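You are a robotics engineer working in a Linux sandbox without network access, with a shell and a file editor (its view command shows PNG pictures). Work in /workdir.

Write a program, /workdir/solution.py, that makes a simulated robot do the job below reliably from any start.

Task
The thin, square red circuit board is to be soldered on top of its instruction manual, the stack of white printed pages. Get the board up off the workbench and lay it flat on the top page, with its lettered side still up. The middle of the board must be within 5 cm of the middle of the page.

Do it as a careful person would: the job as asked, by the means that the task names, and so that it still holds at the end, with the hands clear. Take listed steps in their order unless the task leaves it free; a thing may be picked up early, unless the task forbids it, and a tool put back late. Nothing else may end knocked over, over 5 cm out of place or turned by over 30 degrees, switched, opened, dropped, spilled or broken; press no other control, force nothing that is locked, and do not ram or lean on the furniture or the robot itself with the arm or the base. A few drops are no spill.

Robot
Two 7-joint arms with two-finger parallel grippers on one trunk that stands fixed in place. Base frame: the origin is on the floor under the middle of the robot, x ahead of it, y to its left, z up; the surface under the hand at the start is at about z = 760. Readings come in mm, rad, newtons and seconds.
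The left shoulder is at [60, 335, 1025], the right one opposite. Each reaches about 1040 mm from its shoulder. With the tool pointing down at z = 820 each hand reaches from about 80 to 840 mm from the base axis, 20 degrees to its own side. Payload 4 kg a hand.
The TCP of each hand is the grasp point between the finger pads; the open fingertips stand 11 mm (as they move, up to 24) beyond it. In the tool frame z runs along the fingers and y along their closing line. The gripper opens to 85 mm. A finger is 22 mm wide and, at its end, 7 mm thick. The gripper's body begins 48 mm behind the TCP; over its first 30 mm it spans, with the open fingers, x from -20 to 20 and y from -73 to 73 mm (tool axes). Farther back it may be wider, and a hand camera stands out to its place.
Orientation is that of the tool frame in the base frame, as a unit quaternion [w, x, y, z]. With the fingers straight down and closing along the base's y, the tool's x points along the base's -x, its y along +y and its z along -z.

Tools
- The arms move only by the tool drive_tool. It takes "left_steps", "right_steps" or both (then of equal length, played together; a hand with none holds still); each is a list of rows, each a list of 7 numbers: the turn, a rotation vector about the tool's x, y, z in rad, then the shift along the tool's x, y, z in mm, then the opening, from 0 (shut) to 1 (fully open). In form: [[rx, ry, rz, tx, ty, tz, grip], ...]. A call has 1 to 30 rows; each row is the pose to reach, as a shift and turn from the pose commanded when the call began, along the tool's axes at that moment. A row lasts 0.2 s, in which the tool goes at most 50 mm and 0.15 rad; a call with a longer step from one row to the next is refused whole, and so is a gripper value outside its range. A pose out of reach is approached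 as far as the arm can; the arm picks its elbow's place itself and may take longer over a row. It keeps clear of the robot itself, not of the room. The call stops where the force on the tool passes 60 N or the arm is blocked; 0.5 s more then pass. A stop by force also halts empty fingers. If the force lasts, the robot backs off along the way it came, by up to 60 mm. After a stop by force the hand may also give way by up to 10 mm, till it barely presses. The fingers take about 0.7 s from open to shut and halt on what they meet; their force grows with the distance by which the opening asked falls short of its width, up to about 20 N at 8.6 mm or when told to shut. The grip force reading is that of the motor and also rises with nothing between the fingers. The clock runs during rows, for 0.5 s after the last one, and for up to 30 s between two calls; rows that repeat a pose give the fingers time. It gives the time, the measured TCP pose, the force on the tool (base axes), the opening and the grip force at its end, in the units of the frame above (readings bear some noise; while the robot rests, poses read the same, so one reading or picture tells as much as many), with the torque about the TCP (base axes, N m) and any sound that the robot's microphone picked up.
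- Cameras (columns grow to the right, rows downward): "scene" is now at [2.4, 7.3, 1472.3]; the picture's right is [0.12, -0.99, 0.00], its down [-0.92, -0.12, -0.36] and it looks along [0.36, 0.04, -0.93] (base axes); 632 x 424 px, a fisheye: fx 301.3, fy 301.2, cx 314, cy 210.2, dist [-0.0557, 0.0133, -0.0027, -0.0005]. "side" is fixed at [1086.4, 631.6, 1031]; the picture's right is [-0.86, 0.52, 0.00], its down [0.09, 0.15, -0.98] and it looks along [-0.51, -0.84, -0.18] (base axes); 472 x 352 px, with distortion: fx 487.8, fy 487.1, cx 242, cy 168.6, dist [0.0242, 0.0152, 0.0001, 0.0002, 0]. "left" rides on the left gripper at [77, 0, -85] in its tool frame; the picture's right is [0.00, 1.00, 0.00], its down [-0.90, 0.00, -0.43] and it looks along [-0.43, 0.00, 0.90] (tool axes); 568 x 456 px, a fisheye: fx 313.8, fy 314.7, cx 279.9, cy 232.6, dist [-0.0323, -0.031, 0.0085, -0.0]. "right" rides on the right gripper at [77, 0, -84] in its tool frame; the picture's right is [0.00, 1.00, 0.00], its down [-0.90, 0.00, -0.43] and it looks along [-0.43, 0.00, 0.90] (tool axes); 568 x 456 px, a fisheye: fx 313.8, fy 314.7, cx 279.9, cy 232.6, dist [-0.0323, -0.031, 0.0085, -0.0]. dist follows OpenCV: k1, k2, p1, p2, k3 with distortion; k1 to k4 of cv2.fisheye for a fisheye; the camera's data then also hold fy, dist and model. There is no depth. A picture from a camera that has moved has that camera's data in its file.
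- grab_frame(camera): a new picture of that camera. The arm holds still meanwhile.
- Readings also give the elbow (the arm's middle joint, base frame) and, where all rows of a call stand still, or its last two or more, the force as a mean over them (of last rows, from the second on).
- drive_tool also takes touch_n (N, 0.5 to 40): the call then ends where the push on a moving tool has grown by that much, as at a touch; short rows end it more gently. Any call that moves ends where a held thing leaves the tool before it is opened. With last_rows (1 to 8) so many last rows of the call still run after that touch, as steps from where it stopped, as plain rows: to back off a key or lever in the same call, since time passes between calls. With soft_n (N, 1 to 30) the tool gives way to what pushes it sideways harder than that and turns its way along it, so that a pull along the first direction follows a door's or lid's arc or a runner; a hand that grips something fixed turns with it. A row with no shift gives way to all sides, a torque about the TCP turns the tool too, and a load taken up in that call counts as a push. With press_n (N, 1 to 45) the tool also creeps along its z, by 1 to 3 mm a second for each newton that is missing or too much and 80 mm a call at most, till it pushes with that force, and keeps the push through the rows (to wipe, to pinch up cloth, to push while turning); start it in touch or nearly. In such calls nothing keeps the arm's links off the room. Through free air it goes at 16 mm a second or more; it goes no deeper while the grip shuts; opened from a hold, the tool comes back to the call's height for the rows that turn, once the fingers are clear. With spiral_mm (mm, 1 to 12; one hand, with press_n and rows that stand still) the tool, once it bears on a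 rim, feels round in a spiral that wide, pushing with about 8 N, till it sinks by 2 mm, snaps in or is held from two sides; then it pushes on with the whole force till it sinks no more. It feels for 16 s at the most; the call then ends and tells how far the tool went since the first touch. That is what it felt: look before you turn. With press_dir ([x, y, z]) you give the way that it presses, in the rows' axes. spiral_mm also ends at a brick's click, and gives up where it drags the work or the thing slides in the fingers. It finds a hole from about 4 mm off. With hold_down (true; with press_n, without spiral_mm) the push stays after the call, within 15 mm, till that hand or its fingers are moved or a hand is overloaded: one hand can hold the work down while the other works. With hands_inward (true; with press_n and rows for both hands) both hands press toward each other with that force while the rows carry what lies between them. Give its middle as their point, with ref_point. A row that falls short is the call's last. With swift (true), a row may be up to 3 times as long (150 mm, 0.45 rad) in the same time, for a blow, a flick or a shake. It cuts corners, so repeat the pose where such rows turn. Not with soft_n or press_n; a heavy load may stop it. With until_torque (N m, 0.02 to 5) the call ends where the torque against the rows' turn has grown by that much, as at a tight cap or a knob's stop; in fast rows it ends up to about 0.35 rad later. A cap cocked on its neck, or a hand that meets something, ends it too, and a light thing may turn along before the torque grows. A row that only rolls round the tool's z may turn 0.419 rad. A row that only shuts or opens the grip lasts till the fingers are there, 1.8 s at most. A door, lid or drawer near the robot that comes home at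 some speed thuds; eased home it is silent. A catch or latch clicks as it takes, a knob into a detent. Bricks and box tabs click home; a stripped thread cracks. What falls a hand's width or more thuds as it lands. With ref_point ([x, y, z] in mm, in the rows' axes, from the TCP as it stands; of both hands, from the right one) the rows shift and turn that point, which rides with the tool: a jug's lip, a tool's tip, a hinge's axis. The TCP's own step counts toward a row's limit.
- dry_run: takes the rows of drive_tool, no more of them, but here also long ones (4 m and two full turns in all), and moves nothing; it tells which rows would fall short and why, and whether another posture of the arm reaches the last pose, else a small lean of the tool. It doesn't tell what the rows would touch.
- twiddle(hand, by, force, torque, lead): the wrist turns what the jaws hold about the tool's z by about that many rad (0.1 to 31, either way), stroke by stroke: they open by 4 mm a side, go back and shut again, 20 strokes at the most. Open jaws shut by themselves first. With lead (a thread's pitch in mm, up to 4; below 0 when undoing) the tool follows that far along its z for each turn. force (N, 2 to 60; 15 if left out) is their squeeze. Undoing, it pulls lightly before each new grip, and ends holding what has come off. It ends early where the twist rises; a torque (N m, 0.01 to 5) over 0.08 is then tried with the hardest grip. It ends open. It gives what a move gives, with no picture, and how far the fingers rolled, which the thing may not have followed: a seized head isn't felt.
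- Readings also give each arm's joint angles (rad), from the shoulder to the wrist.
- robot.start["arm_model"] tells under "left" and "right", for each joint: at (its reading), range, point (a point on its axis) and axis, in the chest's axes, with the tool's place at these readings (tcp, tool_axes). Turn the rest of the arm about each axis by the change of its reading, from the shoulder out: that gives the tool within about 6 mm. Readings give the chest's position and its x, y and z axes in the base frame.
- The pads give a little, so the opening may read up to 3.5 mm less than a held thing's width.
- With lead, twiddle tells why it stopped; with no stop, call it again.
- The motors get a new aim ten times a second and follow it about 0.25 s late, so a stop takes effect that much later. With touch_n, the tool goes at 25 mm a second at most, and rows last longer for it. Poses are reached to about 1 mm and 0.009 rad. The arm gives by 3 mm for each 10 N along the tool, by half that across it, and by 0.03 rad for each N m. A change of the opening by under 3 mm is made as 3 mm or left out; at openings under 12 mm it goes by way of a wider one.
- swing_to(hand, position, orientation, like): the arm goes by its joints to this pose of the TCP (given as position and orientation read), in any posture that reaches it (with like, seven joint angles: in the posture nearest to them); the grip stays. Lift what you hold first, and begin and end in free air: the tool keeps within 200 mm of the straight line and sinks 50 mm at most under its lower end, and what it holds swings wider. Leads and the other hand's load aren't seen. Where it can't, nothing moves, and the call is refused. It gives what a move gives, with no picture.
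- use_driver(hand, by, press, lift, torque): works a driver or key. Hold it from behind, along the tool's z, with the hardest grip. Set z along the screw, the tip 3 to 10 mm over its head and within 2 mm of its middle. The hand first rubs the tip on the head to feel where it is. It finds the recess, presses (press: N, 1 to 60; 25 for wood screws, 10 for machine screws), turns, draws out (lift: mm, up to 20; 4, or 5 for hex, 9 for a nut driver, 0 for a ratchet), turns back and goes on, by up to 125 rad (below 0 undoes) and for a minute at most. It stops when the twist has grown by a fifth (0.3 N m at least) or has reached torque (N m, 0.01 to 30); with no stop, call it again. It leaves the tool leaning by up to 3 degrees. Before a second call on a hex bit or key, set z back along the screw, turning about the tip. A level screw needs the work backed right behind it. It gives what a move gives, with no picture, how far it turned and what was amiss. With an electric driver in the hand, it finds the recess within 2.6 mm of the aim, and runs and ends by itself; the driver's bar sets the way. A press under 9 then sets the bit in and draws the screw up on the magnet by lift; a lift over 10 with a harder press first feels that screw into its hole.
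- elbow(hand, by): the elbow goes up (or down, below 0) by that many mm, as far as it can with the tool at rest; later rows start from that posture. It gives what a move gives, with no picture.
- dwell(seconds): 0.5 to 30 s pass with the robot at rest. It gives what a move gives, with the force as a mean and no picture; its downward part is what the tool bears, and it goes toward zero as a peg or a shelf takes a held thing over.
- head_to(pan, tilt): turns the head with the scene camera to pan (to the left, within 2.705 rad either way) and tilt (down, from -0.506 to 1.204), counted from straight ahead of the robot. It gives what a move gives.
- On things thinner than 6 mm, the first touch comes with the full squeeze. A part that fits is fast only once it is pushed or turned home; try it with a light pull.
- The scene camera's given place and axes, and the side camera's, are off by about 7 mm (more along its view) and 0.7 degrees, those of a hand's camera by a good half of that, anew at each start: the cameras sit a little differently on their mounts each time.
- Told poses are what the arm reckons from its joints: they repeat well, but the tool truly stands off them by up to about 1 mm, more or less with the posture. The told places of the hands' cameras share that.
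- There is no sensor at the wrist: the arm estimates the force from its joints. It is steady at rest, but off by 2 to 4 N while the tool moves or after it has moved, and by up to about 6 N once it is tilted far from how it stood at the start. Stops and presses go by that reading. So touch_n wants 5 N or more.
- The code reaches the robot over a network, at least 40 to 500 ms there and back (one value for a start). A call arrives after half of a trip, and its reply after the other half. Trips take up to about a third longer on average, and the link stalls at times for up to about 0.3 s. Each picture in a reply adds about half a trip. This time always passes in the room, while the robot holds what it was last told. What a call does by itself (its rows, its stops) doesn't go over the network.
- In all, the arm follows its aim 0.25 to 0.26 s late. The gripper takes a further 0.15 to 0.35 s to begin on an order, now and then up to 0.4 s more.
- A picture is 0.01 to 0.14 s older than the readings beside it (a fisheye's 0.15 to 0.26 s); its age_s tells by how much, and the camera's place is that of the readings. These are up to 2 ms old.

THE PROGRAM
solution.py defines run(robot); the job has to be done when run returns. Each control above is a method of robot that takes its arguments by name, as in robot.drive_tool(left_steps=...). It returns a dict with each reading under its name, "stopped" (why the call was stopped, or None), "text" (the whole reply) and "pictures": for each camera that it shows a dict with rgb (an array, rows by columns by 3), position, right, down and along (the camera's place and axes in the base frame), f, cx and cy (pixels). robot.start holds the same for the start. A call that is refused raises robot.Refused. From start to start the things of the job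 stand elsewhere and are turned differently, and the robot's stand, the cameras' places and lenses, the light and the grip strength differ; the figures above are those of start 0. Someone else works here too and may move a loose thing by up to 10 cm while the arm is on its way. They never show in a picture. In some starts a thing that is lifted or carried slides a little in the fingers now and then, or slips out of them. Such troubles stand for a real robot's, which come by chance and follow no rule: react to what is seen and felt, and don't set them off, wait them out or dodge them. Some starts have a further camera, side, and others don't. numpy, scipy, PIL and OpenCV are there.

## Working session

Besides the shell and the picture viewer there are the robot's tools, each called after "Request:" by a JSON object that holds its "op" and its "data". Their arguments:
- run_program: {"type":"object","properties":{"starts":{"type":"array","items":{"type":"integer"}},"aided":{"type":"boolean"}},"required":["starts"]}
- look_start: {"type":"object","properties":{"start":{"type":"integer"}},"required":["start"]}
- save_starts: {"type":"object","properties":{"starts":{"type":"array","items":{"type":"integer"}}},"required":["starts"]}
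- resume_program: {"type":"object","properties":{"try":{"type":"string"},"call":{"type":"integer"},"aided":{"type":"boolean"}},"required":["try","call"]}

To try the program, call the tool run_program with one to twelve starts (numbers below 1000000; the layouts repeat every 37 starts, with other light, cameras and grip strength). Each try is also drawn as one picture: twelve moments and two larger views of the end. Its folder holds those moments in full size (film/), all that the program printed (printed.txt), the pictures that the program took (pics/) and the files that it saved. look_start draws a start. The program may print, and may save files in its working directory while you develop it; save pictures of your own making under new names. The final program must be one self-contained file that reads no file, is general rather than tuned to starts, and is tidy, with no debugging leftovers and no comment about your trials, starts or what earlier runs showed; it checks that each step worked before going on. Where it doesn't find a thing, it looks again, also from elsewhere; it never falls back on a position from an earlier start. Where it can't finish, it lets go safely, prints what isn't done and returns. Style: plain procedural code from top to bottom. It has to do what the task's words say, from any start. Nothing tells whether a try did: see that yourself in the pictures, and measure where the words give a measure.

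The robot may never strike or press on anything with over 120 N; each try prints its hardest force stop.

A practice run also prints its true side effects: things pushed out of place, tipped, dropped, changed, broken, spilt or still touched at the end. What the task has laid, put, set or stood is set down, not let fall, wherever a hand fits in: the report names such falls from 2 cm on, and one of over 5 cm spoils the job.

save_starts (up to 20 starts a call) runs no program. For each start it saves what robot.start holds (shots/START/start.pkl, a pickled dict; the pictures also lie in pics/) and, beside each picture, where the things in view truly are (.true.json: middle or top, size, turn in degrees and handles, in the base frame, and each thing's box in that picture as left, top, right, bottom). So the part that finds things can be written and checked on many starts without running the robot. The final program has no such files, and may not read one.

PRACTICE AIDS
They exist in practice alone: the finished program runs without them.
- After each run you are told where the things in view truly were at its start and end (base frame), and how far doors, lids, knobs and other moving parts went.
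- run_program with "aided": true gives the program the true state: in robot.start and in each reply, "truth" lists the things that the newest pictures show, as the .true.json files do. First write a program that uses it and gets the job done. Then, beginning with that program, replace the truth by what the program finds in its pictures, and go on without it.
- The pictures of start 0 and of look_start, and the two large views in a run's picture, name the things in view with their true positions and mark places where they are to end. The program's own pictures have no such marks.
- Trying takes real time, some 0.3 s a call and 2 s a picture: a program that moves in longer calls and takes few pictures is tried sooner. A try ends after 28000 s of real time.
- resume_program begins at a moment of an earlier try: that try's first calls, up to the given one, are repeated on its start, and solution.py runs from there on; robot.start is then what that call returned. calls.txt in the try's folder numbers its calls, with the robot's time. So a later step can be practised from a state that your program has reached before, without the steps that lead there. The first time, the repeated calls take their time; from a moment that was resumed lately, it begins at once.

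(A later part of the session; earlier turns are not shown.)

Request:
{"op": "run_program", "data": {"starts": [148,151,153,156,157,159,161,164,166,171,172,173], "aided": true}}

```text
start 148: the program ran to its end; ended at 126 s after 82 calls; force stops 0; side effects: none; picture: runs/022_start148/film.png
truly, at the start (base frame, mm): heater board middle [495.0, -97.0, 761.0], turned -145.0 degrees; stack of printed pages middle [795.0, 41.0, 762.0], turned -178.0 degrees; brass wool tip cleaner middle [685.0, -295.0, 781.0], turned -90.0 degrees; piece of solder wire middle [705.0, -95.0, 760.0], turned -2.0 degrees; iron rest middle [740.0, -215.0, 793.0], turned -90.0 degrees; solder wick reel middle [683.0, -406.0, 764.0], turned -80.0 degrees; solder reel middle [771.0, -141.0, 774.0], turned -168.0 degrees; three-pin header middle [689.0, 225.0, 766.0], turned 31.0 degrees; two-pin header middle [686.0, 273.0, 766.0], turned -43.0 degrees; black parts tray middle [700.0, 250.0, 768.0], turned -90.0 degrees; two-pin header middle [714.0, 225.0, 766.0], turned -90.0 degrees; three-pin header middle [711.0, 247.0, 766.0], turned -6.0 degrees; two-pin header middle [711.0, 276.0, 766.0], turned -80.0 degrees; flux jar lid middle [700.0, -520.0, 792.0], turned -90.0 degrees; instruction page middle [792.0, 39.0, 765.0], its own corners [[927.0, 152.0, 765.0], [648.0, 141.0, 765.0], [657.0, -75.0, 765.0], [936.0, -64.0, 765.0]], 100% lying open; instruction page middle [799.0, 37.0, 765.0], its own corners [[935.0, 150.0, 765.0], [655.0, 141.0, 765.0], [663.0, -75.0, 765.0], [942.0, -66.0, 765.0]], 100% lying open
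truly, at the end (base frame, mm): heater board middle [800.0, 42.0, 766.0], turned -126.0 degrees; stack of printed pages middle [795.0, 41.0, 762.0], turned -178.0 degrees; piece of solder wire middle [705.0, -95.0, 760.0], turned -2.0 degrees; iron rest middle [740.0, -215.0, 793.0], turned -90.0 degrees; solder reel middle [771.0, -141.0, 774.0], turned -168.0 degrees; brass wool tip cleaner middle [685.0, -295.0, 781.0], turned -90.0 degrees; instruction page middle [793.0, 40.0, 765.0], its own corners [[929.0, 152.0, 765.0], [650.0, 144.0, 765.0], [656.0, -72.0, 765.0], [936.0, -64.0, 765.0]], 100% lying open; instruction page middle [799.0, 38.0, 765.0], its own corners [[936.0, 150.0, 765.0], [657.0, 142.0, 765.0], [663.0, -73.0, 765.0], [942.0, -66.0, 765.0]], 100% lying open; solder wick reel middle [683.0, -406.0, 764.0], turned -80.0 degrees; three-pin header middle [689.0, 225.0, 766.0], turned 31.0 degrees; two-pin header middle [714.0, 225.0, 766.0], turned -90.0 degrees; three-pin header middle [711.0, 247.0, 766.0], turned -6.0 degrees; black parts tray middle [700.0, 250.0, 768.0], turned -90.0 degrees; soldering iron middle [920.0, -184.0, 771.0], turned -90.0 degrees; two-pin header middle [686.0, 273.0, 766.0], turned -43.0 degrees; two-pin header middle [711.0, 276.0, 766.0], turned -80.0 degrees
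truly, parts that move: tweezer leg turns from 0 (shut) to 4 (open) degrees: -0 at the start, -0 to -0 on the way, -0 at the end; hot plate switch slides from 0 (shut) to 12 (open) mm: 0 at the start, 0 to 0 on the way, 0 at the end; near clip jaw turns from 0 (shut) to 22 (open) degrees: -0 at the start, -0 to -0 on the way, -0 at the end; near crocodile clip turns from -70 (shut) to 70 (open) degrees: -0 at the start, -0 to -0 on the way, -0 at the end; near arm link turns from -60 (shut) to 60 (open) degrees: -0 at the start, -0 to -0 on the way, -0 at the end
The board lies on the middle of the top page.

start 151: the program ran to its end; ended at 100 s after 71 calls; force stops 0; side effects: none; picture: runs/022_start151/film.png
truly, at the start (base frame, mm): heater board middle [523.0, 97.0, 761.0], turned 114.0 degrees; stack of printed pages middle [795.0, -10.0, 762.0], turned -178.0 degrees; black parts tray middle [700.0, 200.0, 768.0], turned -90.0 degrees; three-pin header middle [689.0, 175.0, 766.0], turned 31.0 degrees; black test lead middle [680.0, 358.0, 766.0]; three-pin header middle [711.0, 197.0, 766.0], turned -6.0 degrees; red test lead middle [699.0, 366.0, 768.0]; tweezers middle [502.0, 442.0, 765.0], turned -90.0 degrees; tweezer leg middle [498.0, 432.0, 765.0], turned to -0.0 degrees (shut 0.0, open 4.0); black test probe middle [815.0, 300.0, 766.0], turned 180.0 degrees; red test probe middle [815.0, 335.0, 766.0], turned 180.0 degrees; piece of solder wire middle [705.0, -145.0, 760.0], turned -2.0 degrees; brass wool tip cleaner middle [685.0, -345.0, 781.0], turned -90.0 degrees; multimeter dial middle [822.0, 430.0, 798.0], turned to 0.0 degrees (shut 0.0, open 135.0); iron rest middle [740.0, -265.0, 793.0], turned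 -90.0 degrees; multimeter middle [830.0, 430.0, 782.0], turned -90.0 degrees
truly, at the end (base frame, mm): heater board middle [791.0, -11.0, 766.0], turned 125.0 degrees; stack of printed pages middle [795.0, -10.0, 762.0], turned -178.0 degrees; black parts tray middle [700.0, 200.0, 768.0], turned -90.0 degrees; black test lead middle [680.0, 358.0, 766.0]; red test lead middle [699.0, 366.0, 768.0]; black test probe middle [815.0, 300.0, 766.0], turned 180.0 degrees; red test probe middle [815.0, 335.0, 766.0], turned 180.0 degrees; instruction page middle [793.0, -13.0, 765.0], its own corners [[928.0, 101.0, 765.0], [649.0, 89.0, 765.0], [659.0, -127.0, 765.0], [938.0, -114.0, 765.0]], 100% lying open; near crocodile clip middle [912.0, 123.0, 844.0], turned to -0.0 degrees (shut -70.0, open 70.0); instruction page middle [800.0, -14.0, 765.0], its own corners [[935.0, 99.0, 765.0], [656.0, 89.0, 765.0], [664.0, -127.0, 765.0], [944.0, -116.0, 765.0]], 100% lying open; piece of solder wire middle [705.0, -145.0, 760.0], turned -2.0 degrees; near arm link middle [917.0, 135.0, 822.0], turned to -0.0 degrees (shut -60.0, open 60.0); solder reel middle [771.0, -191.0, 774.0], turned -168.0 degrees; tweezers middle [502.0, 442.0, 765.0], turned -90.0 degrees; iron rest middle [740.0, -265.0, 793.0], turned -90.0 degrees; tweezer leg middle [498.0, 432.0, 765.0], turned to -0.0 degrees (shut 0.0, open 4.0)
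truly, parts that move: tweezer leg turns from 0 (shut) to 4 (open) degrees: -0 at the start, -0 to -0 on the way, -0 at the end; multimeter dial turns from 0 (shut) to 135 (open) degrees: 0 at the start, 0 to 0 on the way, 0 at the end; near crocodile clip turns from -70 (shut) to 70 (open) degrees: -0 at the start, -0 to -0 on the way, -0 at the end; hot plate switch slides from 0 (shut) to 12 (open) mm: 0 at the start, 0 to 0 on the way, 0 at the end; near arm link turns from -60 (shut) to 60 (open) degrees: -0 at the start, -0 to -0 on the way, -0 at the end; cross bar turns from -90 (shut) to 90 (open) degrees: 0 at the start, 0 to 0 on the way, 0 at the end; magnifier arm turns from -50 (shut) to 50 (open) degrees: -0 at the start, -0 to -0 on the way, -0 at the end
The board lies on the middle of the top page.

start 153: the program ran to its end; ended at 113 s after 79 calls; force stops 0; side effects: none; picture: runs/022_start153/film.png
truly, at the start (base frame, mm): heater board middle [487.0, 98.0, 761.0], turned 21.0 degrees; stack of printed pages middle [795.0, -10.0, 762.0], turned -178.0 degrees; two-pin header middle [686.0, 223.0, 766.0], turned -43.0 degrees; three-pin header middle [689.0, 175.0, 766.0], turned 31.0 degrees; black parts tray middle [700.0, 200.0, 768.0], turned -90.0 degrees; tweezer leg middle [498.0, 432.0, 765.0], turned to -0.0 degrees (shut 0.0, open 4.0); tweezers middle [502.0, 442.0, 765.0], turned -90.0 degrees; two-pin header middle [711.0, 226.0, 766.0], turned -80.0 degrees; three-pin header middle [711.0, 197.0, 766.0], turned -6.0 degrees; piece of solder wire middle [705.0, -145.0, 760.0], turned -2.0 degrees; two-pin header middle [714.0, 175.0, 766.0], turned -90.0 degrees; black test lead middle [680.0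, 358.0, 766.0]; brass wool tip cleaner middle [685.0, -345.0, 781.0], turned -90.0 degrees; red test lead middle [699.0, 366.0, 768.0]; iron rest middle [740.0, -265.0, 793.0], turned -90.0 degrees; solder reel middle [771.0, -191.0, 774.0], turned -168.0 degrees
truly, at the end (base frame, mm): heater board middle [799.0, -18.0, 766.0], turned 34.0 degrees; stack of printed pages middle [795.0, -10.0, 762.0], turned -178.0 degrees; three-pin header middle [689.0, 175.0, 766.0], turned 31.0 degrees; black parts tray middle [700.0, 200.0, 768.0], turned -90.0 degrees; two-pin header middle [714.0, 175.0, 766.0], turned -90.0 degrees; two-pin header middle [686.0, 223.0, 766.0], turned -43.0 degrees; three-pin header middle [711.0, 197.0, 766.0], turned -6.0 degrees; two-pin header middle [711.0, 226.0, 766.0], turned -80.0 degrees; black test lead middle [680.0, 358.0, 766.0]; red test lead middle [699.0, 366.0, 768.0]; black test probe middle [815.0, 300.0, 766.0], turned 180.0 degrees; red test probe middle [815.0, 335.0, 766.0], turned 180.0 degrees; instruction page middle [793.0, -12.0, 765.0], its own corners [[927.0, 102.0, 765.0], [648.0, 90.0, 765.0], [658.0, -126.0, 765.0], [937.0, -114.0, 765.0]], 100% lying open; near crocodile clip middle [912.0, 123.0, 844.0], turned to -0.0 degrees (shut -70.0, open 70.0); instruction page middle [799.0, -13.0, 765.0], its own corners [[935.0, 100.0, 765.0], [655.0, 89.0, 765.0], [664.0, -126.0, 765.0], [943.0, -116.0, 765.0]], 100% lying open; near clip jaw middle [916.0, 119.0, 855.0], turned to -0.0 degrees (shut 0.0, open 22.0)
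truly, parts that move: tweezer leg turns from 0 (shut) to 4 (open) degrees: -0 at the start, -0 to -0 on the way, -0 at the end; near clip jaw turns from 0 (shut) to 22 (open) degrees: -0 at the start, -0 to -0 on the way, -0 at the end; near crocodile clip turns from -70 (shut) to 70 (open) degrees: -0 at the start, -0 to -0 on the way, -0 at the end; near arm link turns from -60 (shut) to 60 (open) degrees: -0 at the start, -0 to -0 on the way, -0 at the end
The board lies on the middle of the top page.

start 156: the program ran to its end; ended at 110 s after 78 calls; force stops 0; side effects: none; picture: runs/022_start156/film.png
truly, at the start (base frame, mm): heater board middle [422.0, 185.0, 761.0], turned -93.0 degrees; stack of printed pages middle [745.0, -10.0, 762.0], turned -178.0 degrees; piece of solder wire middle [655.0, -145.0, 760.0], turned -2.0 degrees; black test lead middle [630.0, 358.0, 766.0]; red test lead middle [649.0, 366.0, 768.0]; two-pin header middle [636.0, 223.0, 766.0], turned -43.0 degrees; iron rest middle [690.0, -265.0, 793.0], turned -90.0 degrees; tweezers middle [452.0, 442.0, 765.0], turned -90.0 degrees; two-pin header middle [661.0, 226.0, 766.0], turned -80.0 degrees; tweezer leg middle [448.0, 432.0, 765.0], turned to -0.0 degrees (shut 0.0, open 4.0); solder reel middle [721.0, -191.0, 774.0], turned -168.0 degrees; black parts tray middle [650.0, 200.0, 768.0], turned -90.0 degrees; three-pin header middle [661.0, 197.0, 766.0], turned -6.0 degrees; brass wool tip cleaner middle [635.0, -345.0, 781.0], turned -90.0 degrees; three-pin header middle [639.0, 175.0, 766.0], turned 31.0 degrees; two-pin header middle [664.0, 175.0, 766.0], turned -90.0 degrees
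truly, at the end (base frame, mm): heater board middle [746.0, -8.0, 766.0], turned -54.0 degrees; stack of printed pages middle [745.0, -10.0, 762.0], turned -178.0 degrees; three-pin header middle [639.0, 175.0, 766.0], turned 31.0 degrees; black parts tray middle [650.0, 200.0, 768.0], turned -90.0 degrees; black test lead middle [630.0, 358.0, 766.0]; red test lead middle [649.0, 366.0, 768.0]; black test probe middle [765.0, 300.0, 766.0], turned 180.0 degrees; red test probe middle [765.0, 335.0, 766.0], turned 180.0 degrees; instruction page middle [742.0, -12.0, 765.0], its own corners [[878.0, 102.0, 765.0], [598.0, 90.0, 765.0], [607.0, -125.0, 765.0], [887.0, -114.0, 765.0]], 100% lying open; near crocodile clip middle [862.0, 123.0, 844.0], turned to -0.0 degrees (shut -70.0, open 70.0); instruction page middle [749.0, -13.0, 765.0], its own corners [[885.0, 100.0, 765.0], [606.0, 90.0, 765.0], [613.0, -126.0, 765.0], [892.0, -116.0, 765.0]], 100% lying open; piece of solder wire middle [655.0, -145.0, 760.0], turned -2.0 degrees; near arm link middle [867.0, 135.0, 822.0], turned to -0.0 degrees (shut -60.0, open 60.0); solder reel middle [721.0, -191.0, 774.0], turned -168.0 degrees; tweezers middle [452.0, 442.0, 765.0], turned -90.0 degrees; iron rest middle [690.0, -265.0, 793.0], turned -90.0 degrees
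truly, parts that move: tweezer leg turns from 0 (shut) to 4 (open) degrees: -0 at the start, -0 to -0 on the way, -0 at the end; hot plate switch slides from 0 (shut) to 12 (open) mm: 0 at the start, 0 to 0 on the way, 0 at the end; near crocodile clip turns from -70 (shut) to 70 (open) degrees: -0 at the start, -0 to -0 on the way, -0 at the end; near arm link turns from -60 (shut) to 60 (open) degrees: -0 at the start, -0 to -0 on the way, -0 at the end; cross bar turns from -90 (shut) to 90 (open) degrees: 0 at the start, 0 to 0 on the way, 0 at the end; magnifier arm turns from -50 (shut) to 50 (open) degrees: -0 at the start, -0 to -0 on the way, -0 at the end
The board lies on the middle of the top page.

start 157: the program ran to its end; ended at 127 s after 78 calls; force stops 0; side effects: none; picture: runs/022_start157/film.png
truly, at the start (base frame, mm): heater board middle [589.0, 122.0, 761.0], turned -24.0 degrees; stack of printed pages middle [795.0, -60.0, 762.0], turned -178.0 degrees; black test lead middle [680.0, 308.0, 766.0]; tweezers middle [502.0, 392.0, 765.0], turned -90.0 degrees; tweezer leg middle [498.0, 382.0, 765.0], turned to -0.0 degrees (shut 0.0, open 4.0); red test lead middle [699.0, 316.0, 768.0]; black parts tray middle [700.0, 150.0, 768.0], turned -90.0 degrees; three-pin header middle [689.0, 125.0, 766.0], turned 31.0 degrees; three-pin header middle [711.0, 147.0, 766.0], turned -6.0 degrees; black test probe middle [815.0, 250.0, 766.0], turned 180.0 degrees; red test probe middle [815.0, 285.0, 766.0], turned 180.0 degrees; piece of solder wire middle [705.0, -195.0, 760.0], turned -2.0 degrees; multimeter dial middle [822.0, 380.0, 798.0], turned to 0.0 degrees (shut 0.0, open 135.0); multimeter middle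 [830.0, 380.0, 782.0], turned -90.0 degrees; iron rest middle [740.0, -315.0, 793.0], turned -90.0 degrees; brass wool tip cleaner middle [685.0, -395.0, 781.0], turned -90.0 degrees
truly, at the end (base frame, mm): heater board middle [793.0, -64.0, 766.0], turned -62.0 degrees; stack of printed pages middle [795.0, -60.0, 762.0], turned -178.0 degrees; black parts tray middle [700.0, 150.0, 768.0], turned -90.0 degrees; black test lead middle [680.0, 308.0, 766.0]; red test lead middle [699.0, 316.0, 768.0]; black test probe middle [815.0, 250.0, 766.0], turned 180.0 degrees; red test probe middle [815.0, 285.0, 766.0], turned 180.0 degrees; near crocodile clip middle [912.0, 73.0, 844.0], turned to -0.0 degrees (shut -70.0, open 70.0); instruction page middle [794.0, -62.0, 765.0], its own corners [[929.0, 51.0, 765.0], [650.0, 40.0, 765.0], [659.0, -176.0, 765.0], [938.0, -164.0, 765.0]], 100% lying open; near clip jaw middle [916.0, 69.0, 855.0], turned to -0.0 degrees (shut 0.0, open 22.0); piece of solder wire middle [705.0, -195.0, 760.0], turned -2.0 degrees; instruction page middle [800.0, -64.0, 765.0], its own corners [[936.0, 49.0, 765.0], [657.0, 39.0, 765.0], [664.0, -176.0, 765.0], [944.0, -166.0, 765.0]], 100% lying open; near arm link middle [917.0, 85.0, 822.0], turned to -0.0 degrees (shut -60.0, open 60.0); tweezers middle [502.0, 392.0, 765.0], turned -90.0 degrees; solder reel middle [771.0, -241.0, 774.0], turned -168.0 degrees; tweezer leg middle [498.0, 382.0, 765.0], turned to -0.0 degrees (shut 0.0, open 4.0)
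truly, parts that move: tweezer leg turns from 0 (shut) to 4 (open) degrees: -0 at the start, -0 to -0 on the way, -0 at the end; multimeter dial turns from 0 (shut) to 135 (open) degrees: 0 at the start, 0 to 0 on the way, 0 at the end; near crocodile clip turns from -70 (shut) to 70 (open) degrees: -0 at the start, -0 to -0 on the way, -0 at the end; near clip jaw turns from 0 (shut) to 22 (open) degrees: -0 at the start, -0 to -0 on the way, -0 at the end; near arm link turns from -60 (shut) to 60 (open) degrees: -0 at the start, -0 to -0 on the way, -0 at the end; cross bar turns from -90 (shut) to 90 (open) degrees: 0 at the start, 0 to 0 on the way, 0 at the end; magnifier arm turns from -50 (shut) to 50 (open) degrees: -0 at the start, -0 to -0 on the way, -0 at the end
The board lies on the middle of the top page.

start 159: the program ran to its end; ended at 117 s after 78 calls; force stops 0; side effects: none; picture: runs/022_start159/film.png
truly, at the start (base frame, mm): heater board middle [501.0, -74.0, 761.0], turned 87.0 degrees; stack of printed pages middle [729.0, -39.0, 762.0], turned -8.0 degrees; brass wool tip cleaner middle [685.0, -395.0, 781.0], turned -90.0 degrees; iron rest middle [740.0, -315.0, 793.0], turned -90.0 degrees; piece of solder wire middle [705.0, -195.0, 760.0], turned -2.0 degrees; tweezers middle [502.0, 392.0, 765.0], turned -90.0 degrees; tweezer leg middle [498.0, 383.0, 765.0], turned to -0.0 degrees (shut 0.0, open 4.0); two-pin header middle [686.0, 173.0, 766.0], turned -43.0 degrees; black test lead middle [680.0, 308.0, 766.0]; three-pin header middle [689.0, 125.0, 766.0], turned 31.0 degrees; black parts tray middle [700.0, 150.0, 768.0], turned -90.0 degrees; two-pin header middle [711.0, 176.0, 766.0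], turned -80.0 degrees; solder wick reel middle [683.0, -506.0, 764.0], turned -80.0 degrees; three-pin header middle [711.0, 147.0, 766.0], turned -6.0 degrees; red test lead middle [699.0, 316.0, 768.0]; two-pin header middle [714.0, 125.0, 766.0], turned -90.0 degrees
truly, at the end (base frame, mm): heater board middle [726.0, -39.0, 766.0], turned 55.0 degrees; stack of printed pages middle [729.0, -39.0, 762.0], turned -8.0 degrees; piece of solder wire middle [705.0, -195.0, 760.0], turned -2.0 degrees; iron rest middle [740.0, -315.0, 793.0], turned -90.0 degrees; brass wool tip cleaner middle [685.0, -395.0, 781.0], turned -90.0 degrees; solder reel middle [771.0, -241.0, 774.0], turned -168.0 degrees; instruction page middle [726.0, -34.0, 765.0], its own corners [[572.0, -120.0, 765.0], [848.0, -161.0, 765.0], [880.0, 52.0, 765.0], [604.0, 94.0, 765.0]], 100% lying open; instruction page middle [732.0, -36.0, 765.0], its own corners [[579.0, -123.0, 765.0], [855.0, -163.0, 765.0], [886.0, 51.0, 765.0], [609.0, 90.0, 765.0]], 100% lying open; three-pin header middle [689.0, 125.0, 766.0], turned 31.0 degrees; two-pin header middle [714.0, 125.0, 766.0], turned -90.0 degrees; black parts tray middle [700.0, 150.0, 768.0], turned -90.0 degrees; three-pin header middle [711.0, 147.0, 766.0], turned -6.0 degrees; two-pin header middle [686.0, 173.0, 766.0], turned -43.0 degrees; solder wick reel middle [683.0, -506.0, 764.0], turned -80.0 degrees; two-pin header middle [711.0, 176.0, 766.0], turned -80.0 degrees; near clip jaw middle [916.0, 70.0, 855.0], turned to -0.0 degrees (shut 0.0, open 22.0)
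truly, parts that move: tweezer leg turns from 0 (shut) to 4 (open) degrees: -0 at the start, -0 to -0 on the way, -0 at the end; near clip jaw turns from 0 (shut) to 22 (open) degrees: -0 at the start, -0 to -0 on the way, -0 at the end; near crocodile clip turns from -70 (shut) to 70 (open) degrees: -0 at the start, -0 to -0 on the way, -0 at the end; near arm link turns from -60 (shut) to 60 (open) degrees: -0 at the start, -0 to -0 on the way, -0 at the end
The board lies on the middle of the top page.

start 161: the program ran to its end; ended at 127 s after 66 calls; force stops 0; side effects: none; picture: runs/022_start161/film.png
truly, at the start (base frame, mm): heater board middle [503.0, 139.0, 761.0], turned -28.0 degrees; stack of printed pages middle [740.0, 9.0, 762.0], turned 172.0 degrees; tweezers middle [552.0, 442.0, 765.0], turned -90.0 degrees; tweezer leg middle [548.0, 432.0, 765.0], turned to -0.0 degrees (shut 0.0, open 4.0); black test lead middle [730.0, 358.0, 766.0]; red test lead middle [749.0, 366.0, 768.0]; black parts tray middle [750.0, 200.0, 768.0], turned -90.0 degrees; three-pin header middle [739.0, 175.0, 766.0], turned 31.0 degrees; three-pin header middle [761.0, 197.0, 766.0], turned -6.0 degrees; piece of solder wire middle [755.0, -145.0, 760.0], turned -2.0 degrees; instruction page middle [737.0, 7.0, 765.0], its own corners [[891.0, 95.0, 765.0], [614.0, 134.0, 765.0], [584.0, -80.0, 765.0], [861.0, -119.0, 765.0]], 100% lying open; instruction page middle [744.0, 5.0, 765.0], its own corners [[897.0, 91.0, 765.0], [621.0, 132.0, 765.0], [590.0, -82.0, 765.0], [866.0, -122.0, 765.0]], 100% lying open; black test probe middle [865.0, 300.0, 766.0], turned 180.0 degrees; red test probe middle [865.0, 335.0, 766.0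], turned 180.0 degrees; brass wool tip cleaner middle [735.0, -345.0, 781.0], turned -90.0 degrees; iron rest middle [790.0, -265.0, 793.0], turned -90.0 degrees
truly, at the end (base frame, mm): heater board middle [737.0, 8.0, 766.0], turned -57.0 degrees; stack of printed pages middle [740.0, 9.0, 762.0], turned 172.0 degrees; black parts tray middle [750.0, 200.0, 768.0], turned -90.0 degrees; black test lead middle [730.0, 358.0, 766.0]; instruction page middle [738.0, 7.0, 765.0], its own corners [[891.0, 94.0, 765.0], [615.0, 133.0, 765.0], [584.0, -80.0, 765.0], [861.0, -119.0, 765.0]], 100% lying open; red test lead middle [749.0, 366.0, 768.0]; instruction page middle [744.0, 5.0, 765.0], its own corners [[898.0, 91.0, 765.0], [622.0, 132.0, 765.0], [590.0, -82.0, 765.0], [867.0, -123.0, 765.0]], 100% lying open; tweezers middle [552.0, 442.0, 765.0], turned -90.0 degrees; tweezer leg middle [548.0, 432.0, 765.0], turned to -0.0 degrees (shut 0.0, open 4.0); black test probe middle [865.0, 300.0, 766.0], turned 180.0 degrees; piece of solder wire middle [755.0, -145.0, 760.0], turned -2.0 degrees; red test probe middle [865.0, 335.0, 766.0], turned 180.0 degrees; iron rest middle [790.0, -265.0, 793.0], turned -90.0 degrees; solder reel middle [821.0, -191.0, 774.0], turned -168.0 degrees; near crocodile clip middle [962.0, 123.0, 844.0], turned to -0.0 degrees (shut -70.0, open 70.0); near clip jaw middle [966.0, 119.0, 855.0], turned to -0.0 degrees (shut 0.0, open 22.0)
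truly, parts that move: tweezer leg turns from 0 (shut) to 4 (open) degrees: -0 at the start, -0 to -0 on the way, -0 at the end; multimeter dial turns from 0 (shut) to 135 (open) degrees: 0 at the start, 0 to 0 on the way, 0 at the end; hot plate switch slides from 0 (shut) to 12 (open) mm: 0 at the start, 0 to 0 on the way, 0 at the end; near crocodile clip turns from -70 (shut) to 70 (open) degrees: -0 at the start, -0 to -0 on the way, -0 at the end; near clip jaw turns from 0 (shut) to 22 (open) degrees: -0 at the start, -0 to -0 on the way, -0 at the end; near arm link turns from -60 (shut) to 60 (open) degrees: -0 at the start, -0 to -0 on the way, -0 at the end
The board lies on the middle of the top page.

start 164: the program ran to its end; ended at 171 s after 88 calls; force stops 0; side effects: none; picture: runs/022_start164/film.png
truly, at the start (base frame, mm): heater board middle [632.0, 224.0, 761.0], turned -173.0 degrees; stack of printed pages middle [789.0, 42.0, 762.0], turned -1.0 degrees; tweezer leg middle [548.0, 482.0, 765.0], turned to -0.0 degrees (shut 0.0, open 4.0); tweezers middle [552.0, 492.0, 765.0], turned -90.0 degrees; black test lead middle [730.0, 408.0, 766.0]; three-pin header middle [739.0, 225.0, 766.0], turned 31.0 degrees; black parts tray middle [750.0, 250.0, 768.0], turned -90.0 degrees; red test lead middle [749.0, 416.0, 768.0]; three-pin header middle [761.0, 247.0, 766.0], turned -6.0 degrees; black test probe middle [865.0, 350.0, 766.0], turned 180.0 degrees; red test probe middle [865.0, 385.0, 766.0], turned 180.0 degrees; multimeter dial middle [872.0, 480.0, 798.0], turned to 0.0 degrees (shut 0.0, open 135.0); instruction page middle [785.0, 46.0, 765.0], its own corners [[643.0, -59.0, 765.0], [922.0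, -66.0, 765.0], [927.0, 150.0, 765.0], [648.0, 157.0, 765.0]], 100% lying open; multimeter middle [880.0, 480.0, 782.0], turned -90.0 degrees; instruction page middle [792.0, 44.0, 765.0], its own corners [[650.0, -62.0, 765.0], [930.0, -66.0, 765.0], [933.0, 149.0, 765.0], [654.0, 154.0, 765.0]], 100% lying open
truly, at the end (base frame, mm): heater board middle [779.0, 48.0, 766.0], turned -157.0 degrees; stack of printed pages middle [789.0, 42.0, 762.0], turned -1.0 degrees; two-pin header middle [736.0, 273.0, 766.0], turned -43.0 degrees; black parts tray middle [750.0, 250.0, 768.0], turned -90.0 degrees; black test lead middle [730.0, 408.0, 766.0]; red test lead middle [749.0, 416.0, 768.0]; instruction page middle [780.0, 50.0, 765.0], its own corners [[636.0, -52.0, 765.0], [915.0, -63.0, 765.0], [924.0, 153.0, 765.0], [645.0, 164.0, 765.0]], 100% lying open; instruction page middle [787.0, 49.0, 765.0], its own corners [[643.0, -54.0, 765.0], [923.0, -64.0, 765.0], [930.0, 152.0, 765.0], [651.0, 161.0, 765.0]], 100% lying open; black test probe middle [865.0, 350.0, 766.0], turned 180.0 degrees; tweezers middle [552.0, 492.0, 765.0], turned -90.0 degrees; red test probe middle [865.0, 385.0, 766.0], turned 180.0 degrees; tweezer leg middle [548.0, 482.0, 765.0], turned to -0.0 degrees (shut 0.0, open 4.0); piece of solder wire middle [755.0, -95.0, 760.0], turned -2.0 degrees; near crocodile clip middle [962.0, 173.0, 844.0], turned to -0.0 degrees (shut -70.0, open 70.0); near arm link middle [967.0, 185.0, 822.0], turned to -0.0 degrees (shut -60.0, open 60.0); solder reel middle [821.0, -141.0, 774.0], turned -168.0 degrees
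truly, parts that move: tweezer leg turns from 0 (shut) to 4 (open) degrees: -0 at the start, -0 to -0 on the way, -0 at the end; multimeter dial turns from 0 (shut) to 135 (open) degrees: 0 at the start, 0 to 0 on the way, 0 at the end; hot plate switch slides from 0 (shut) to 12 (open) mm: 0 at the start, 0 to 0 on the way, 0 at the end; near crocodile clip turns from -70 (shut) to 70 (open) degrees: -0 at the start, -0 to -0 on the way, -0 at the end; near arm link turns from -60 (shut) to 60 (open) degrees: -0 at the start, -0 to -0 on the way, -0 at the end; cross bar turns from -90 (shut) to 90 (open) degrees: 0 at the start, 0 to 0 on the way, 0 at the end
The board lies on the middle of the top page.

start 166: the program ran to its end; ended at 108 s after 70 calls; force stops 0; side effects: none; picture: runs/022_start166/film.png
truly, at the start (base frame, mm): heater board middle [379.0, -70.0, 761.0], turned 67.0 degrees; stack of printed pages middle [689.0, 13.0, 762.0], turned 175.0 degrees; brass wool tip cleaner middle [635.0, -345.0, 781.0], turned -90.0 degrees; solder wick reel middle [633.0, -456.0, 764.0], turned -80.0 degrees; iron rest middle [690.0, -265.0, 793.0], turned -90.0 degrees; piece of solder wire middle [655.0, -145.0, 760.0], turned -2.0 degrees; two-pin header middle [636.0, 223.0, 766.0], turned -43.0 degrees; three-pin header middle [639.0, 175.0, 766.0], turned 31.0 degrees; black parts tray middle [650.0, 200.0, 768.0], turned -90.0 degrees; two-pin header middle [661.0, 226.0, 766.0], turned -80.0 degrees; three-pin header middle [661.0, 197.0, 766.0], turned -6.0 degrees; two-pin header middle [664.0, 175.0, 766.0], turned -90.0 degrees; solder reel middle [721.0, -191.0, 774.0], turned -168.0 degrees; black test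 lead middle [630.0, 358.0, 766.0]; flux jar lid middle [650.0, -570.0, 792.0], turned -90.0 degrees; red test lead middle [649.0, 366.0, 768.0]
truly, at the end (base frame, mm): heater board middle [686.0, 14.0, 766.0], turned 55.0 degrees; stack of printed pages middle [689.0, 13.0, 762.0], turned 175.0 degrees; piece of solder wire middle [655.0, -145.0, 760.0], turned -2.0 degrees; iron rest middle [690.0, -265.0, 793.0], turned -90.0 degrees; brass wool tip cleaner middle [635.0, -345.0, 781.0], turned -90.0 degrees; solder reel middle [721.0, -191.0, 774.0], turned -168.0 degrees; instruction page middle [687.0, 12.0, 765.0], its own corners [[835.0, 107.0, 765.0], [557.0, 132.0, 765.0], [538.0, -84.0, 765.0], [816.0, -108.0, 765.0]], 100% lying open; instruction page middle [693.0, 10.0, 765.0], its own corners [[842.0, 104.0, 765.0], [564.0, 130.0, 765.0], [544.0, -85.0, 765.0], [822.0, -111.0, 765.0]], 100% lying open; three-pin header middle [639.0, 175.0, 766.0], turned 31.0 degrees; two-pin header middle [664.0, 175.0, 766.0], turned -90.0 degrees; black parts tray middle [650.0, 200.0, 768.0], turned -90.0 degrees; three-pin header middle [661.0, 197.0, 766.0], turned -6.0 degrees; two-pin header middle [636.0, 223.0, 766.0], turned -43.0 degrees; solder wick reel middle [633.0, -456.0, 764.0], turned -80.0 degrees; two-pin header middle [661.0, 226.0, 766.0], turned -80.0 degrees; soldering iron middle [870.0, -234.0, 771.0], turned -90.0 degrees
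truly, parts that move: tweezer leg turns from 0 (shut) to 4 (open) degrees: -0 at the start, -0 to -0 on the way, -0 at the end; hot plate switch slides from 0 (shut) to 12 (open) mm: 0 at the start, 0 to 0 on the way, 0 at the end; near clip jaw turns from 0 (shut) to 22 (open) degrees: -0 at the start, -0 to -0 on the way, -0 at the end; near crocodile clip turns from -70 (shut) to 70 (open) degrees: -0 at the start, -0 to -0 on the way, -0 at the end; near arm link turns from -60 (shut) to 60 (open) degrees: -0 at the start, -0 to -0 on the way, -0 at the end
The board lies on the middle of the top page.

start 171: the program ran to its end; ended at 192 s after 115 calls; force stops 0; side effects: none; picture: runs/022_start171/film.png
truly, at the start (base frame, mm): heater board middle [506.0, -196.0, 761.0], turned -107.0 degrees; stack of printed pages middle [795.0, -10.0, 762.0], turned -178.0 degrees; brass wool tip cleaner middle [685.0, -345.0, 781.0], turned -90.0 degrees; three-pin header middle [689.0, 175.0, 766.0], turned 31.0 degrees; two-pin header middle [714.0, 175.0, 766.0], turned -90.0 degrees; black parts tray middle [700.0, 200.0, 768.0], turned -90.0 degrees; two-pin header middle [686.0, 223.0, 766.0], turned -43.0 degrees; three-pin header middle [711.0, 197.0, 766.0], turned -6.0 degrees; iron rest middle [740.0, -265.0, 793.0], turned -90.0 degrees; solder wick reel middle [683.0, -456.0, 764.0], turned -80.0 degrees; two-pin header middle [711.0, 226.0, 766.0], turned -80.0 degrees; piece of solder wire middle [705.0, -145.0, 760.0], turned -2.0 degrees; instruction page middle [792.0, -11.0, 765.0], its own corners [[927.0, 102.0, 765.0], [648.0, 91.0, 765.0], [657.0, -125.0, 765.0], [936.0, -114.0, 765.0]], 100% lying open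; solder reel middle [771.0, -191.0, 774.0], turned -168.0 degrees; instruction page middle [799.0, -13.0, 765.0], its own corners [[935.0, 100.0, 765.0], [655.0, 90.0, 765.0], [663.0, -125.0, 765.0], [942.0, -116.0, 765.0]], 100% lying open; black test lead middle [680.0, 358.0, 766.0]
truly, at the end (base frame, mm): heater board middle [798.0, -5.0, 766.0], turned -125.0 degrees; stack of printed pages middle [795.0, -10.0, 762.0], turned -178.0 degrees; piece of solder wire middle [705.0, -145.0, 760.0], turned -2.0 degrees; iron rest middle [740.0, -265.0, 793.0], turned -90.0 degrees; solder reel middle [771.0, -191.0, 774.0], turned -168.0 degrees; brass wool tip cleaner middle [685.0, -345.0, 781.0], turned -90.0 degrees; instruction page middle [793.0, -11.0, 765.0], its own corners [[929.0, 102.0, 765.0], [650.0, 92.0, 765.0], [658.0, -124.0, 765.0], [937.0, -113.0, 765.0]], 100% lying open; instruction page middle [800.0, -12.0, 765.0], its own corners [[936.0, 100.0, 765.0], [657.0, 91.0, 765.0], [664.0, -124.0, 765.0], [943.0, -116.0, 765.0]], 100% lying open; solder wick reel middle [683.0, -456.0, 764.0], turned -80.0 degrees; three-pin header middle [689.0, 175.0, 766.0], turned 31.0 degrees; two-pin header middle [714.0, 175.0, 766.0], turned -90.0 degrees; black parts tray middle [700.0, 200.0, 768.0], turned -90.0 degrees; three-pin header middle [711.0, 197.0, 766.0], turned -6.0 degrees; two-pin header middle [686.0, 223.0, 766.0], turned -43.0 degrees; soldering iron middle [920.0, -234.0, 771.0], turned -90.0 degrees; near clip jaw middle [916.0, 119.0, 855.0], turned to -0.0 degrees (shut 0.0, open 22.0)
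truly, parts that move: tweezer leg turns from 0 (shut) to 4 (open) degrees: -0 at the start, -0 to -0 on the way, -0 at the end; hot plate switch slides from 0 (shut) to 12 (open) mm: 0 at the start, 0 to 0 on the way, 0 at the end; near clip jaw turns from 0 (shut) to 22 (open) degrees: -0 at the start, -0 to -0 on the way, -0 at the end; near crocodile clip turns from -70 (shut) to 70 (open) degrees: -0 at the start, -0 to -0 on the way, -0 at the end; near arm link turns from -60 (shut) to 60 (open) degrees: -0 at the start, -0 to -0 on the way, -0 at the end
Setback: the board has slipped out of the fingers
The board lies on the middle of the top page.

start 172: the program ran to its end; ended at 119 s after 69 calls; force stops 0; side effects: none; picture: runs/022_start172/film.png
truly, at the start (base frame, mm): heater board middle [481.0, -171.0, 761.0], turned -2.0 degrees; stack of printed pages middle [845.0, -9.0, 762.0], turned -178.0 degrees; brass wool tip cleaner middle [735.0, -345.0, 781.0], turned -90.0 degrees; solder wick reel middle [733.0, -456.0, 764.0], turned -80.0 degrees; black parts tray middle [750.0, 200.0, 768.0], turned -90.0 degrees; three-pin header middle [761.0, 197.0, 766.0], turned -6.0 degrees; flux jar lid middle [750.0, -570.0, 792.0], turned -90.0 degrees; iron rest middle [790.0, -265.0, 793.0], turned -90.0 degrees; flux jar middle [750.0, -570.0, 777.0], turned -90.0 degrees; black test lead middle [730.0, 358.0, 766.0]; tweezer leg middle [548.0, 433.0, 765.0], turned to -0.0 degrees (shut 0.0, open 4.0); tweezers middle [552.0, 442.0, 765.0], turned -90.0 degrees; hot plate switch middle [726.0, -640.0, 812.0], slid to 0.0 (shut 0.0, open 12.0); red test lead middle [749.0, 366.0, 768.0]; piece of solder wire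 middle [755.0, -145.0, 760.0], turned -2.0 degrees; instruction page middle [842.0, -11.0, 765.0], its own corners [[977.0, 102.0, 765.0], [698.0, 91.0, 765.0], [707.0, -125.0, 765.0], [986.0, -114.0, 765.0]], 100% lying open
truly, at the end (base frame, mm): heater board middle [848.0, -9.0, 766.0], turned -36.0 degrees; stack of printed pages middle [845.0, -9.0, 762.0], turned -178.0 degrees; piece of solder wire middle [755.0, -145.0, 760.0], turned -2.0 degrees; iron rest middle [790.0, -265.0, 793.0], turned -90.0 degrees; solder reel middle [821.0, -191.0, 774.0], turned -168.0 degrees; brass wool tip cleaner middle [735.0, -345.0, 781.0], turned -90.0 degrees; instruction page middle [844.0, -9.0, 765.0], its own corners [[981.0, 102.0, 765.0], [702.0, 97.0, 765.0], [706.0, -119.0, 765.0], [986.0, -114.0, 765.0]], 100% lying open; instruction page middle [850.0, -10.0, 765.0], its own corners [[988.0, 100.0, 765.0], [709.0, 95.0, 765.0], [712.0, -121.0, 765.0], [992.0, -116.0, 765.0]], 100% lying open; three-pin header middle [739.0, 175.0, 766.0], turned 31.0 degrees; solder wick reel middle [733.0, -456.0, 764.0], turned -80.0 degrees; three-pin header middle [761.0, 197.0, 766.0], turned -6.0 degrees; black parts tray middle [750.0, 200.0, 768.0], turned -90.0 degrees; two-pin header middle [736.0, 223.0, 766.0], turned -43.0 degrees; two-pin header middle [761.0, 226.0, 766.0], turned -80.0 degrees; soldering iron middle [970.0, -234.0, 771.0], turned -90.0 degrees; near crocodile clip middle [962.0, 123.0, 844.0], turned to -0.0 degrees (shut -70.0, open 70.0)
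truly, parts that move: tweezer leg turns from 0 (shut) to 4 (open) degrees: -0 at the start, -0 to -0 on the way, -0 at the end; hot plate switch slides from 0 (shut) to 12 (open) mm: 0 at the start, 0 to 0 on the way, 0 at the end; near crocodile clip turns from -70 (shut) to 70 (open) degrees: -0 at the start, -0 to -0 on the way, -0 at the end; near arm link turns from -60 (shut) to 60 (open) degrees: -0 at the start, -0 to -0 on the way, -0 at the end
The board lies on the middle of the top page.

start 173: the program ran to its end; ended at 126 s after 77 calls; force stops 0; side effects: none; picture: runs/022_start173/film.png
truly, at the start (base frame, mm): heater board middle [483.0, 145.0, 761.0], turned -55.0 degrees; stack of printed pages middle [745.0, -10.0, 762.0], turned -178.0 degrees; piece of solder wire middle [655.0, -145.0, 760.0], turned -2.0 degrees; iron rest middle [690.0, -265.0, 793.0], turned -90.0 degrees; tweezers middle [452.0, 442.0, 765.0], turned -90.0 degrees; tweezer leg middle [448.0, 432.0, 765.0], turned to -0.0 degrees (shut 0.0, open 4.0); black test lead middle [630.0, 358.0, 766.0]; brass wool tip cleaner middle [635.0, -345.0, 781.0], turned -90.0 degrees; three-pin header middle [639.0, 175.0, 766.0], turned 31.0 degrees; black parts tray middle [650.0, 200.0, 768.0], turned -90.0 degrees; solder reel middle [721.0, -191.0, 774.0], turned -168.0 degrees; three-pin header middle [661.0, 197.0, 766.0], turned -6.0 degrees; red test lead middle [649.0, 366.0, 768.0]; instruction page middle [742.0, -11.0, 765.0], its own corners [[877.0, 102.0, 765.0], [598.0, 91.0, 765.0], [607.0, -125.0, 765.0], [886.0, -114.0, 765.0]], 100% lying open; instruction page middle [749.0, -13.0, 765.0], its own corners [[885.0, 100.0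, 765.0], [605.0, 90.0, 765.0], [613.0, -125.0, 765.0], [892.0, -116.0, 765.0]], 100% lying open; black test probe middle [765.0, 300.0, 766.0], turned 180.0 degrees
truly, at the end (base frame, mm): heater board middle [744.0, -9.0, 766.0], turned -54.0 degrees; stack of printed pages middle [745.0, -10.0, 762.0], turned -178.0 degrees; black parts tray middle [650.0, 200.0, 768.0], turned -90.0 degrees; black test lead middle [630.0, 358.0, 766.0]; red test lead middle [649.0, 366.0, 768.0]; black test probe middle [765.0, 300.0, 766.0], turned 180.0 degrees; red test probe middle [765.0, 335.0, 766.0], turned 180.0 degrees; instruction page middle [743.0, -12.0, 765.0], its own corners [[878.0, 102.0, 765.0], [599.0, 90.0, 765.0], [607.0, -126.0, 765.0], [887.0, -114.0, 765.0]], 100% lying open; near crocodile clip middle [862.0, 123.0, 844.0], turned to -0.0 degrees (shut -70.0, open 70.0); instruction page middle [749.0, -13.0, 765.0], its own corners [[885.0, 99.0, 765.0], [606.0, 90.0, 765.0], [613.0, -126.0, 765.0], [892.0, -116.0, 765.0]], 100% lying open; near arm link middle [867.0, 135.0, 822.0], turned to -0.0 degrees (shut -60.0, open 60.0); piece of solder wire middle [655.0, -145.0, 760.0], turned -2.0 degrees; solder reel middle [721.0, -191.0, 774.0], turned -168.0 degrees; tweezers middle [452.0, 442.0, 765.0], turned -90.0 degrees; multimeter dial middle [772.0, 430.0, 798.0], turned to 0.0 degrees (shut 0.0, open 135.0); tweezer leg middle [448.0, 432.0, 765.0], turned to -0.0 degrees (shut 0.0, open 4.0)
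truly, parts that move: tweezer leg turns from 0 (shut) to 4 (open) degrees: -0 at the start, -0 to -0 on the way, -0 at the end; hot plate switch slides from 0 (shut) to 12 (open) mm: 0 at the start, 0 to 0 on the way, 0 at the end; near crocodile clip turns from -70 (shut) to 70 (open) degrees: -0 at the start, -0 to -0 on the way, -0 at the end; near arm link turns from -60 (shut) to 60 (open) degrees: -0 at the start, -0 to -0 on the way, -0 at the end; cross bar turns from -90 (shut) to 90 (open) degrees: 0 at the start, 0 to 0 on the way, 0 at the end; magnifier arm turns from -50 (shut) to 50 (open) degrees: -0 at the start, -0 to -0 on the way, -0 at the end; multimeter dial turns from 0 (shut) to 135 (open) degrees: 0 at the start, 0 to 0 on the way, 0 at the end
The board lies on the middle of the top page.
```

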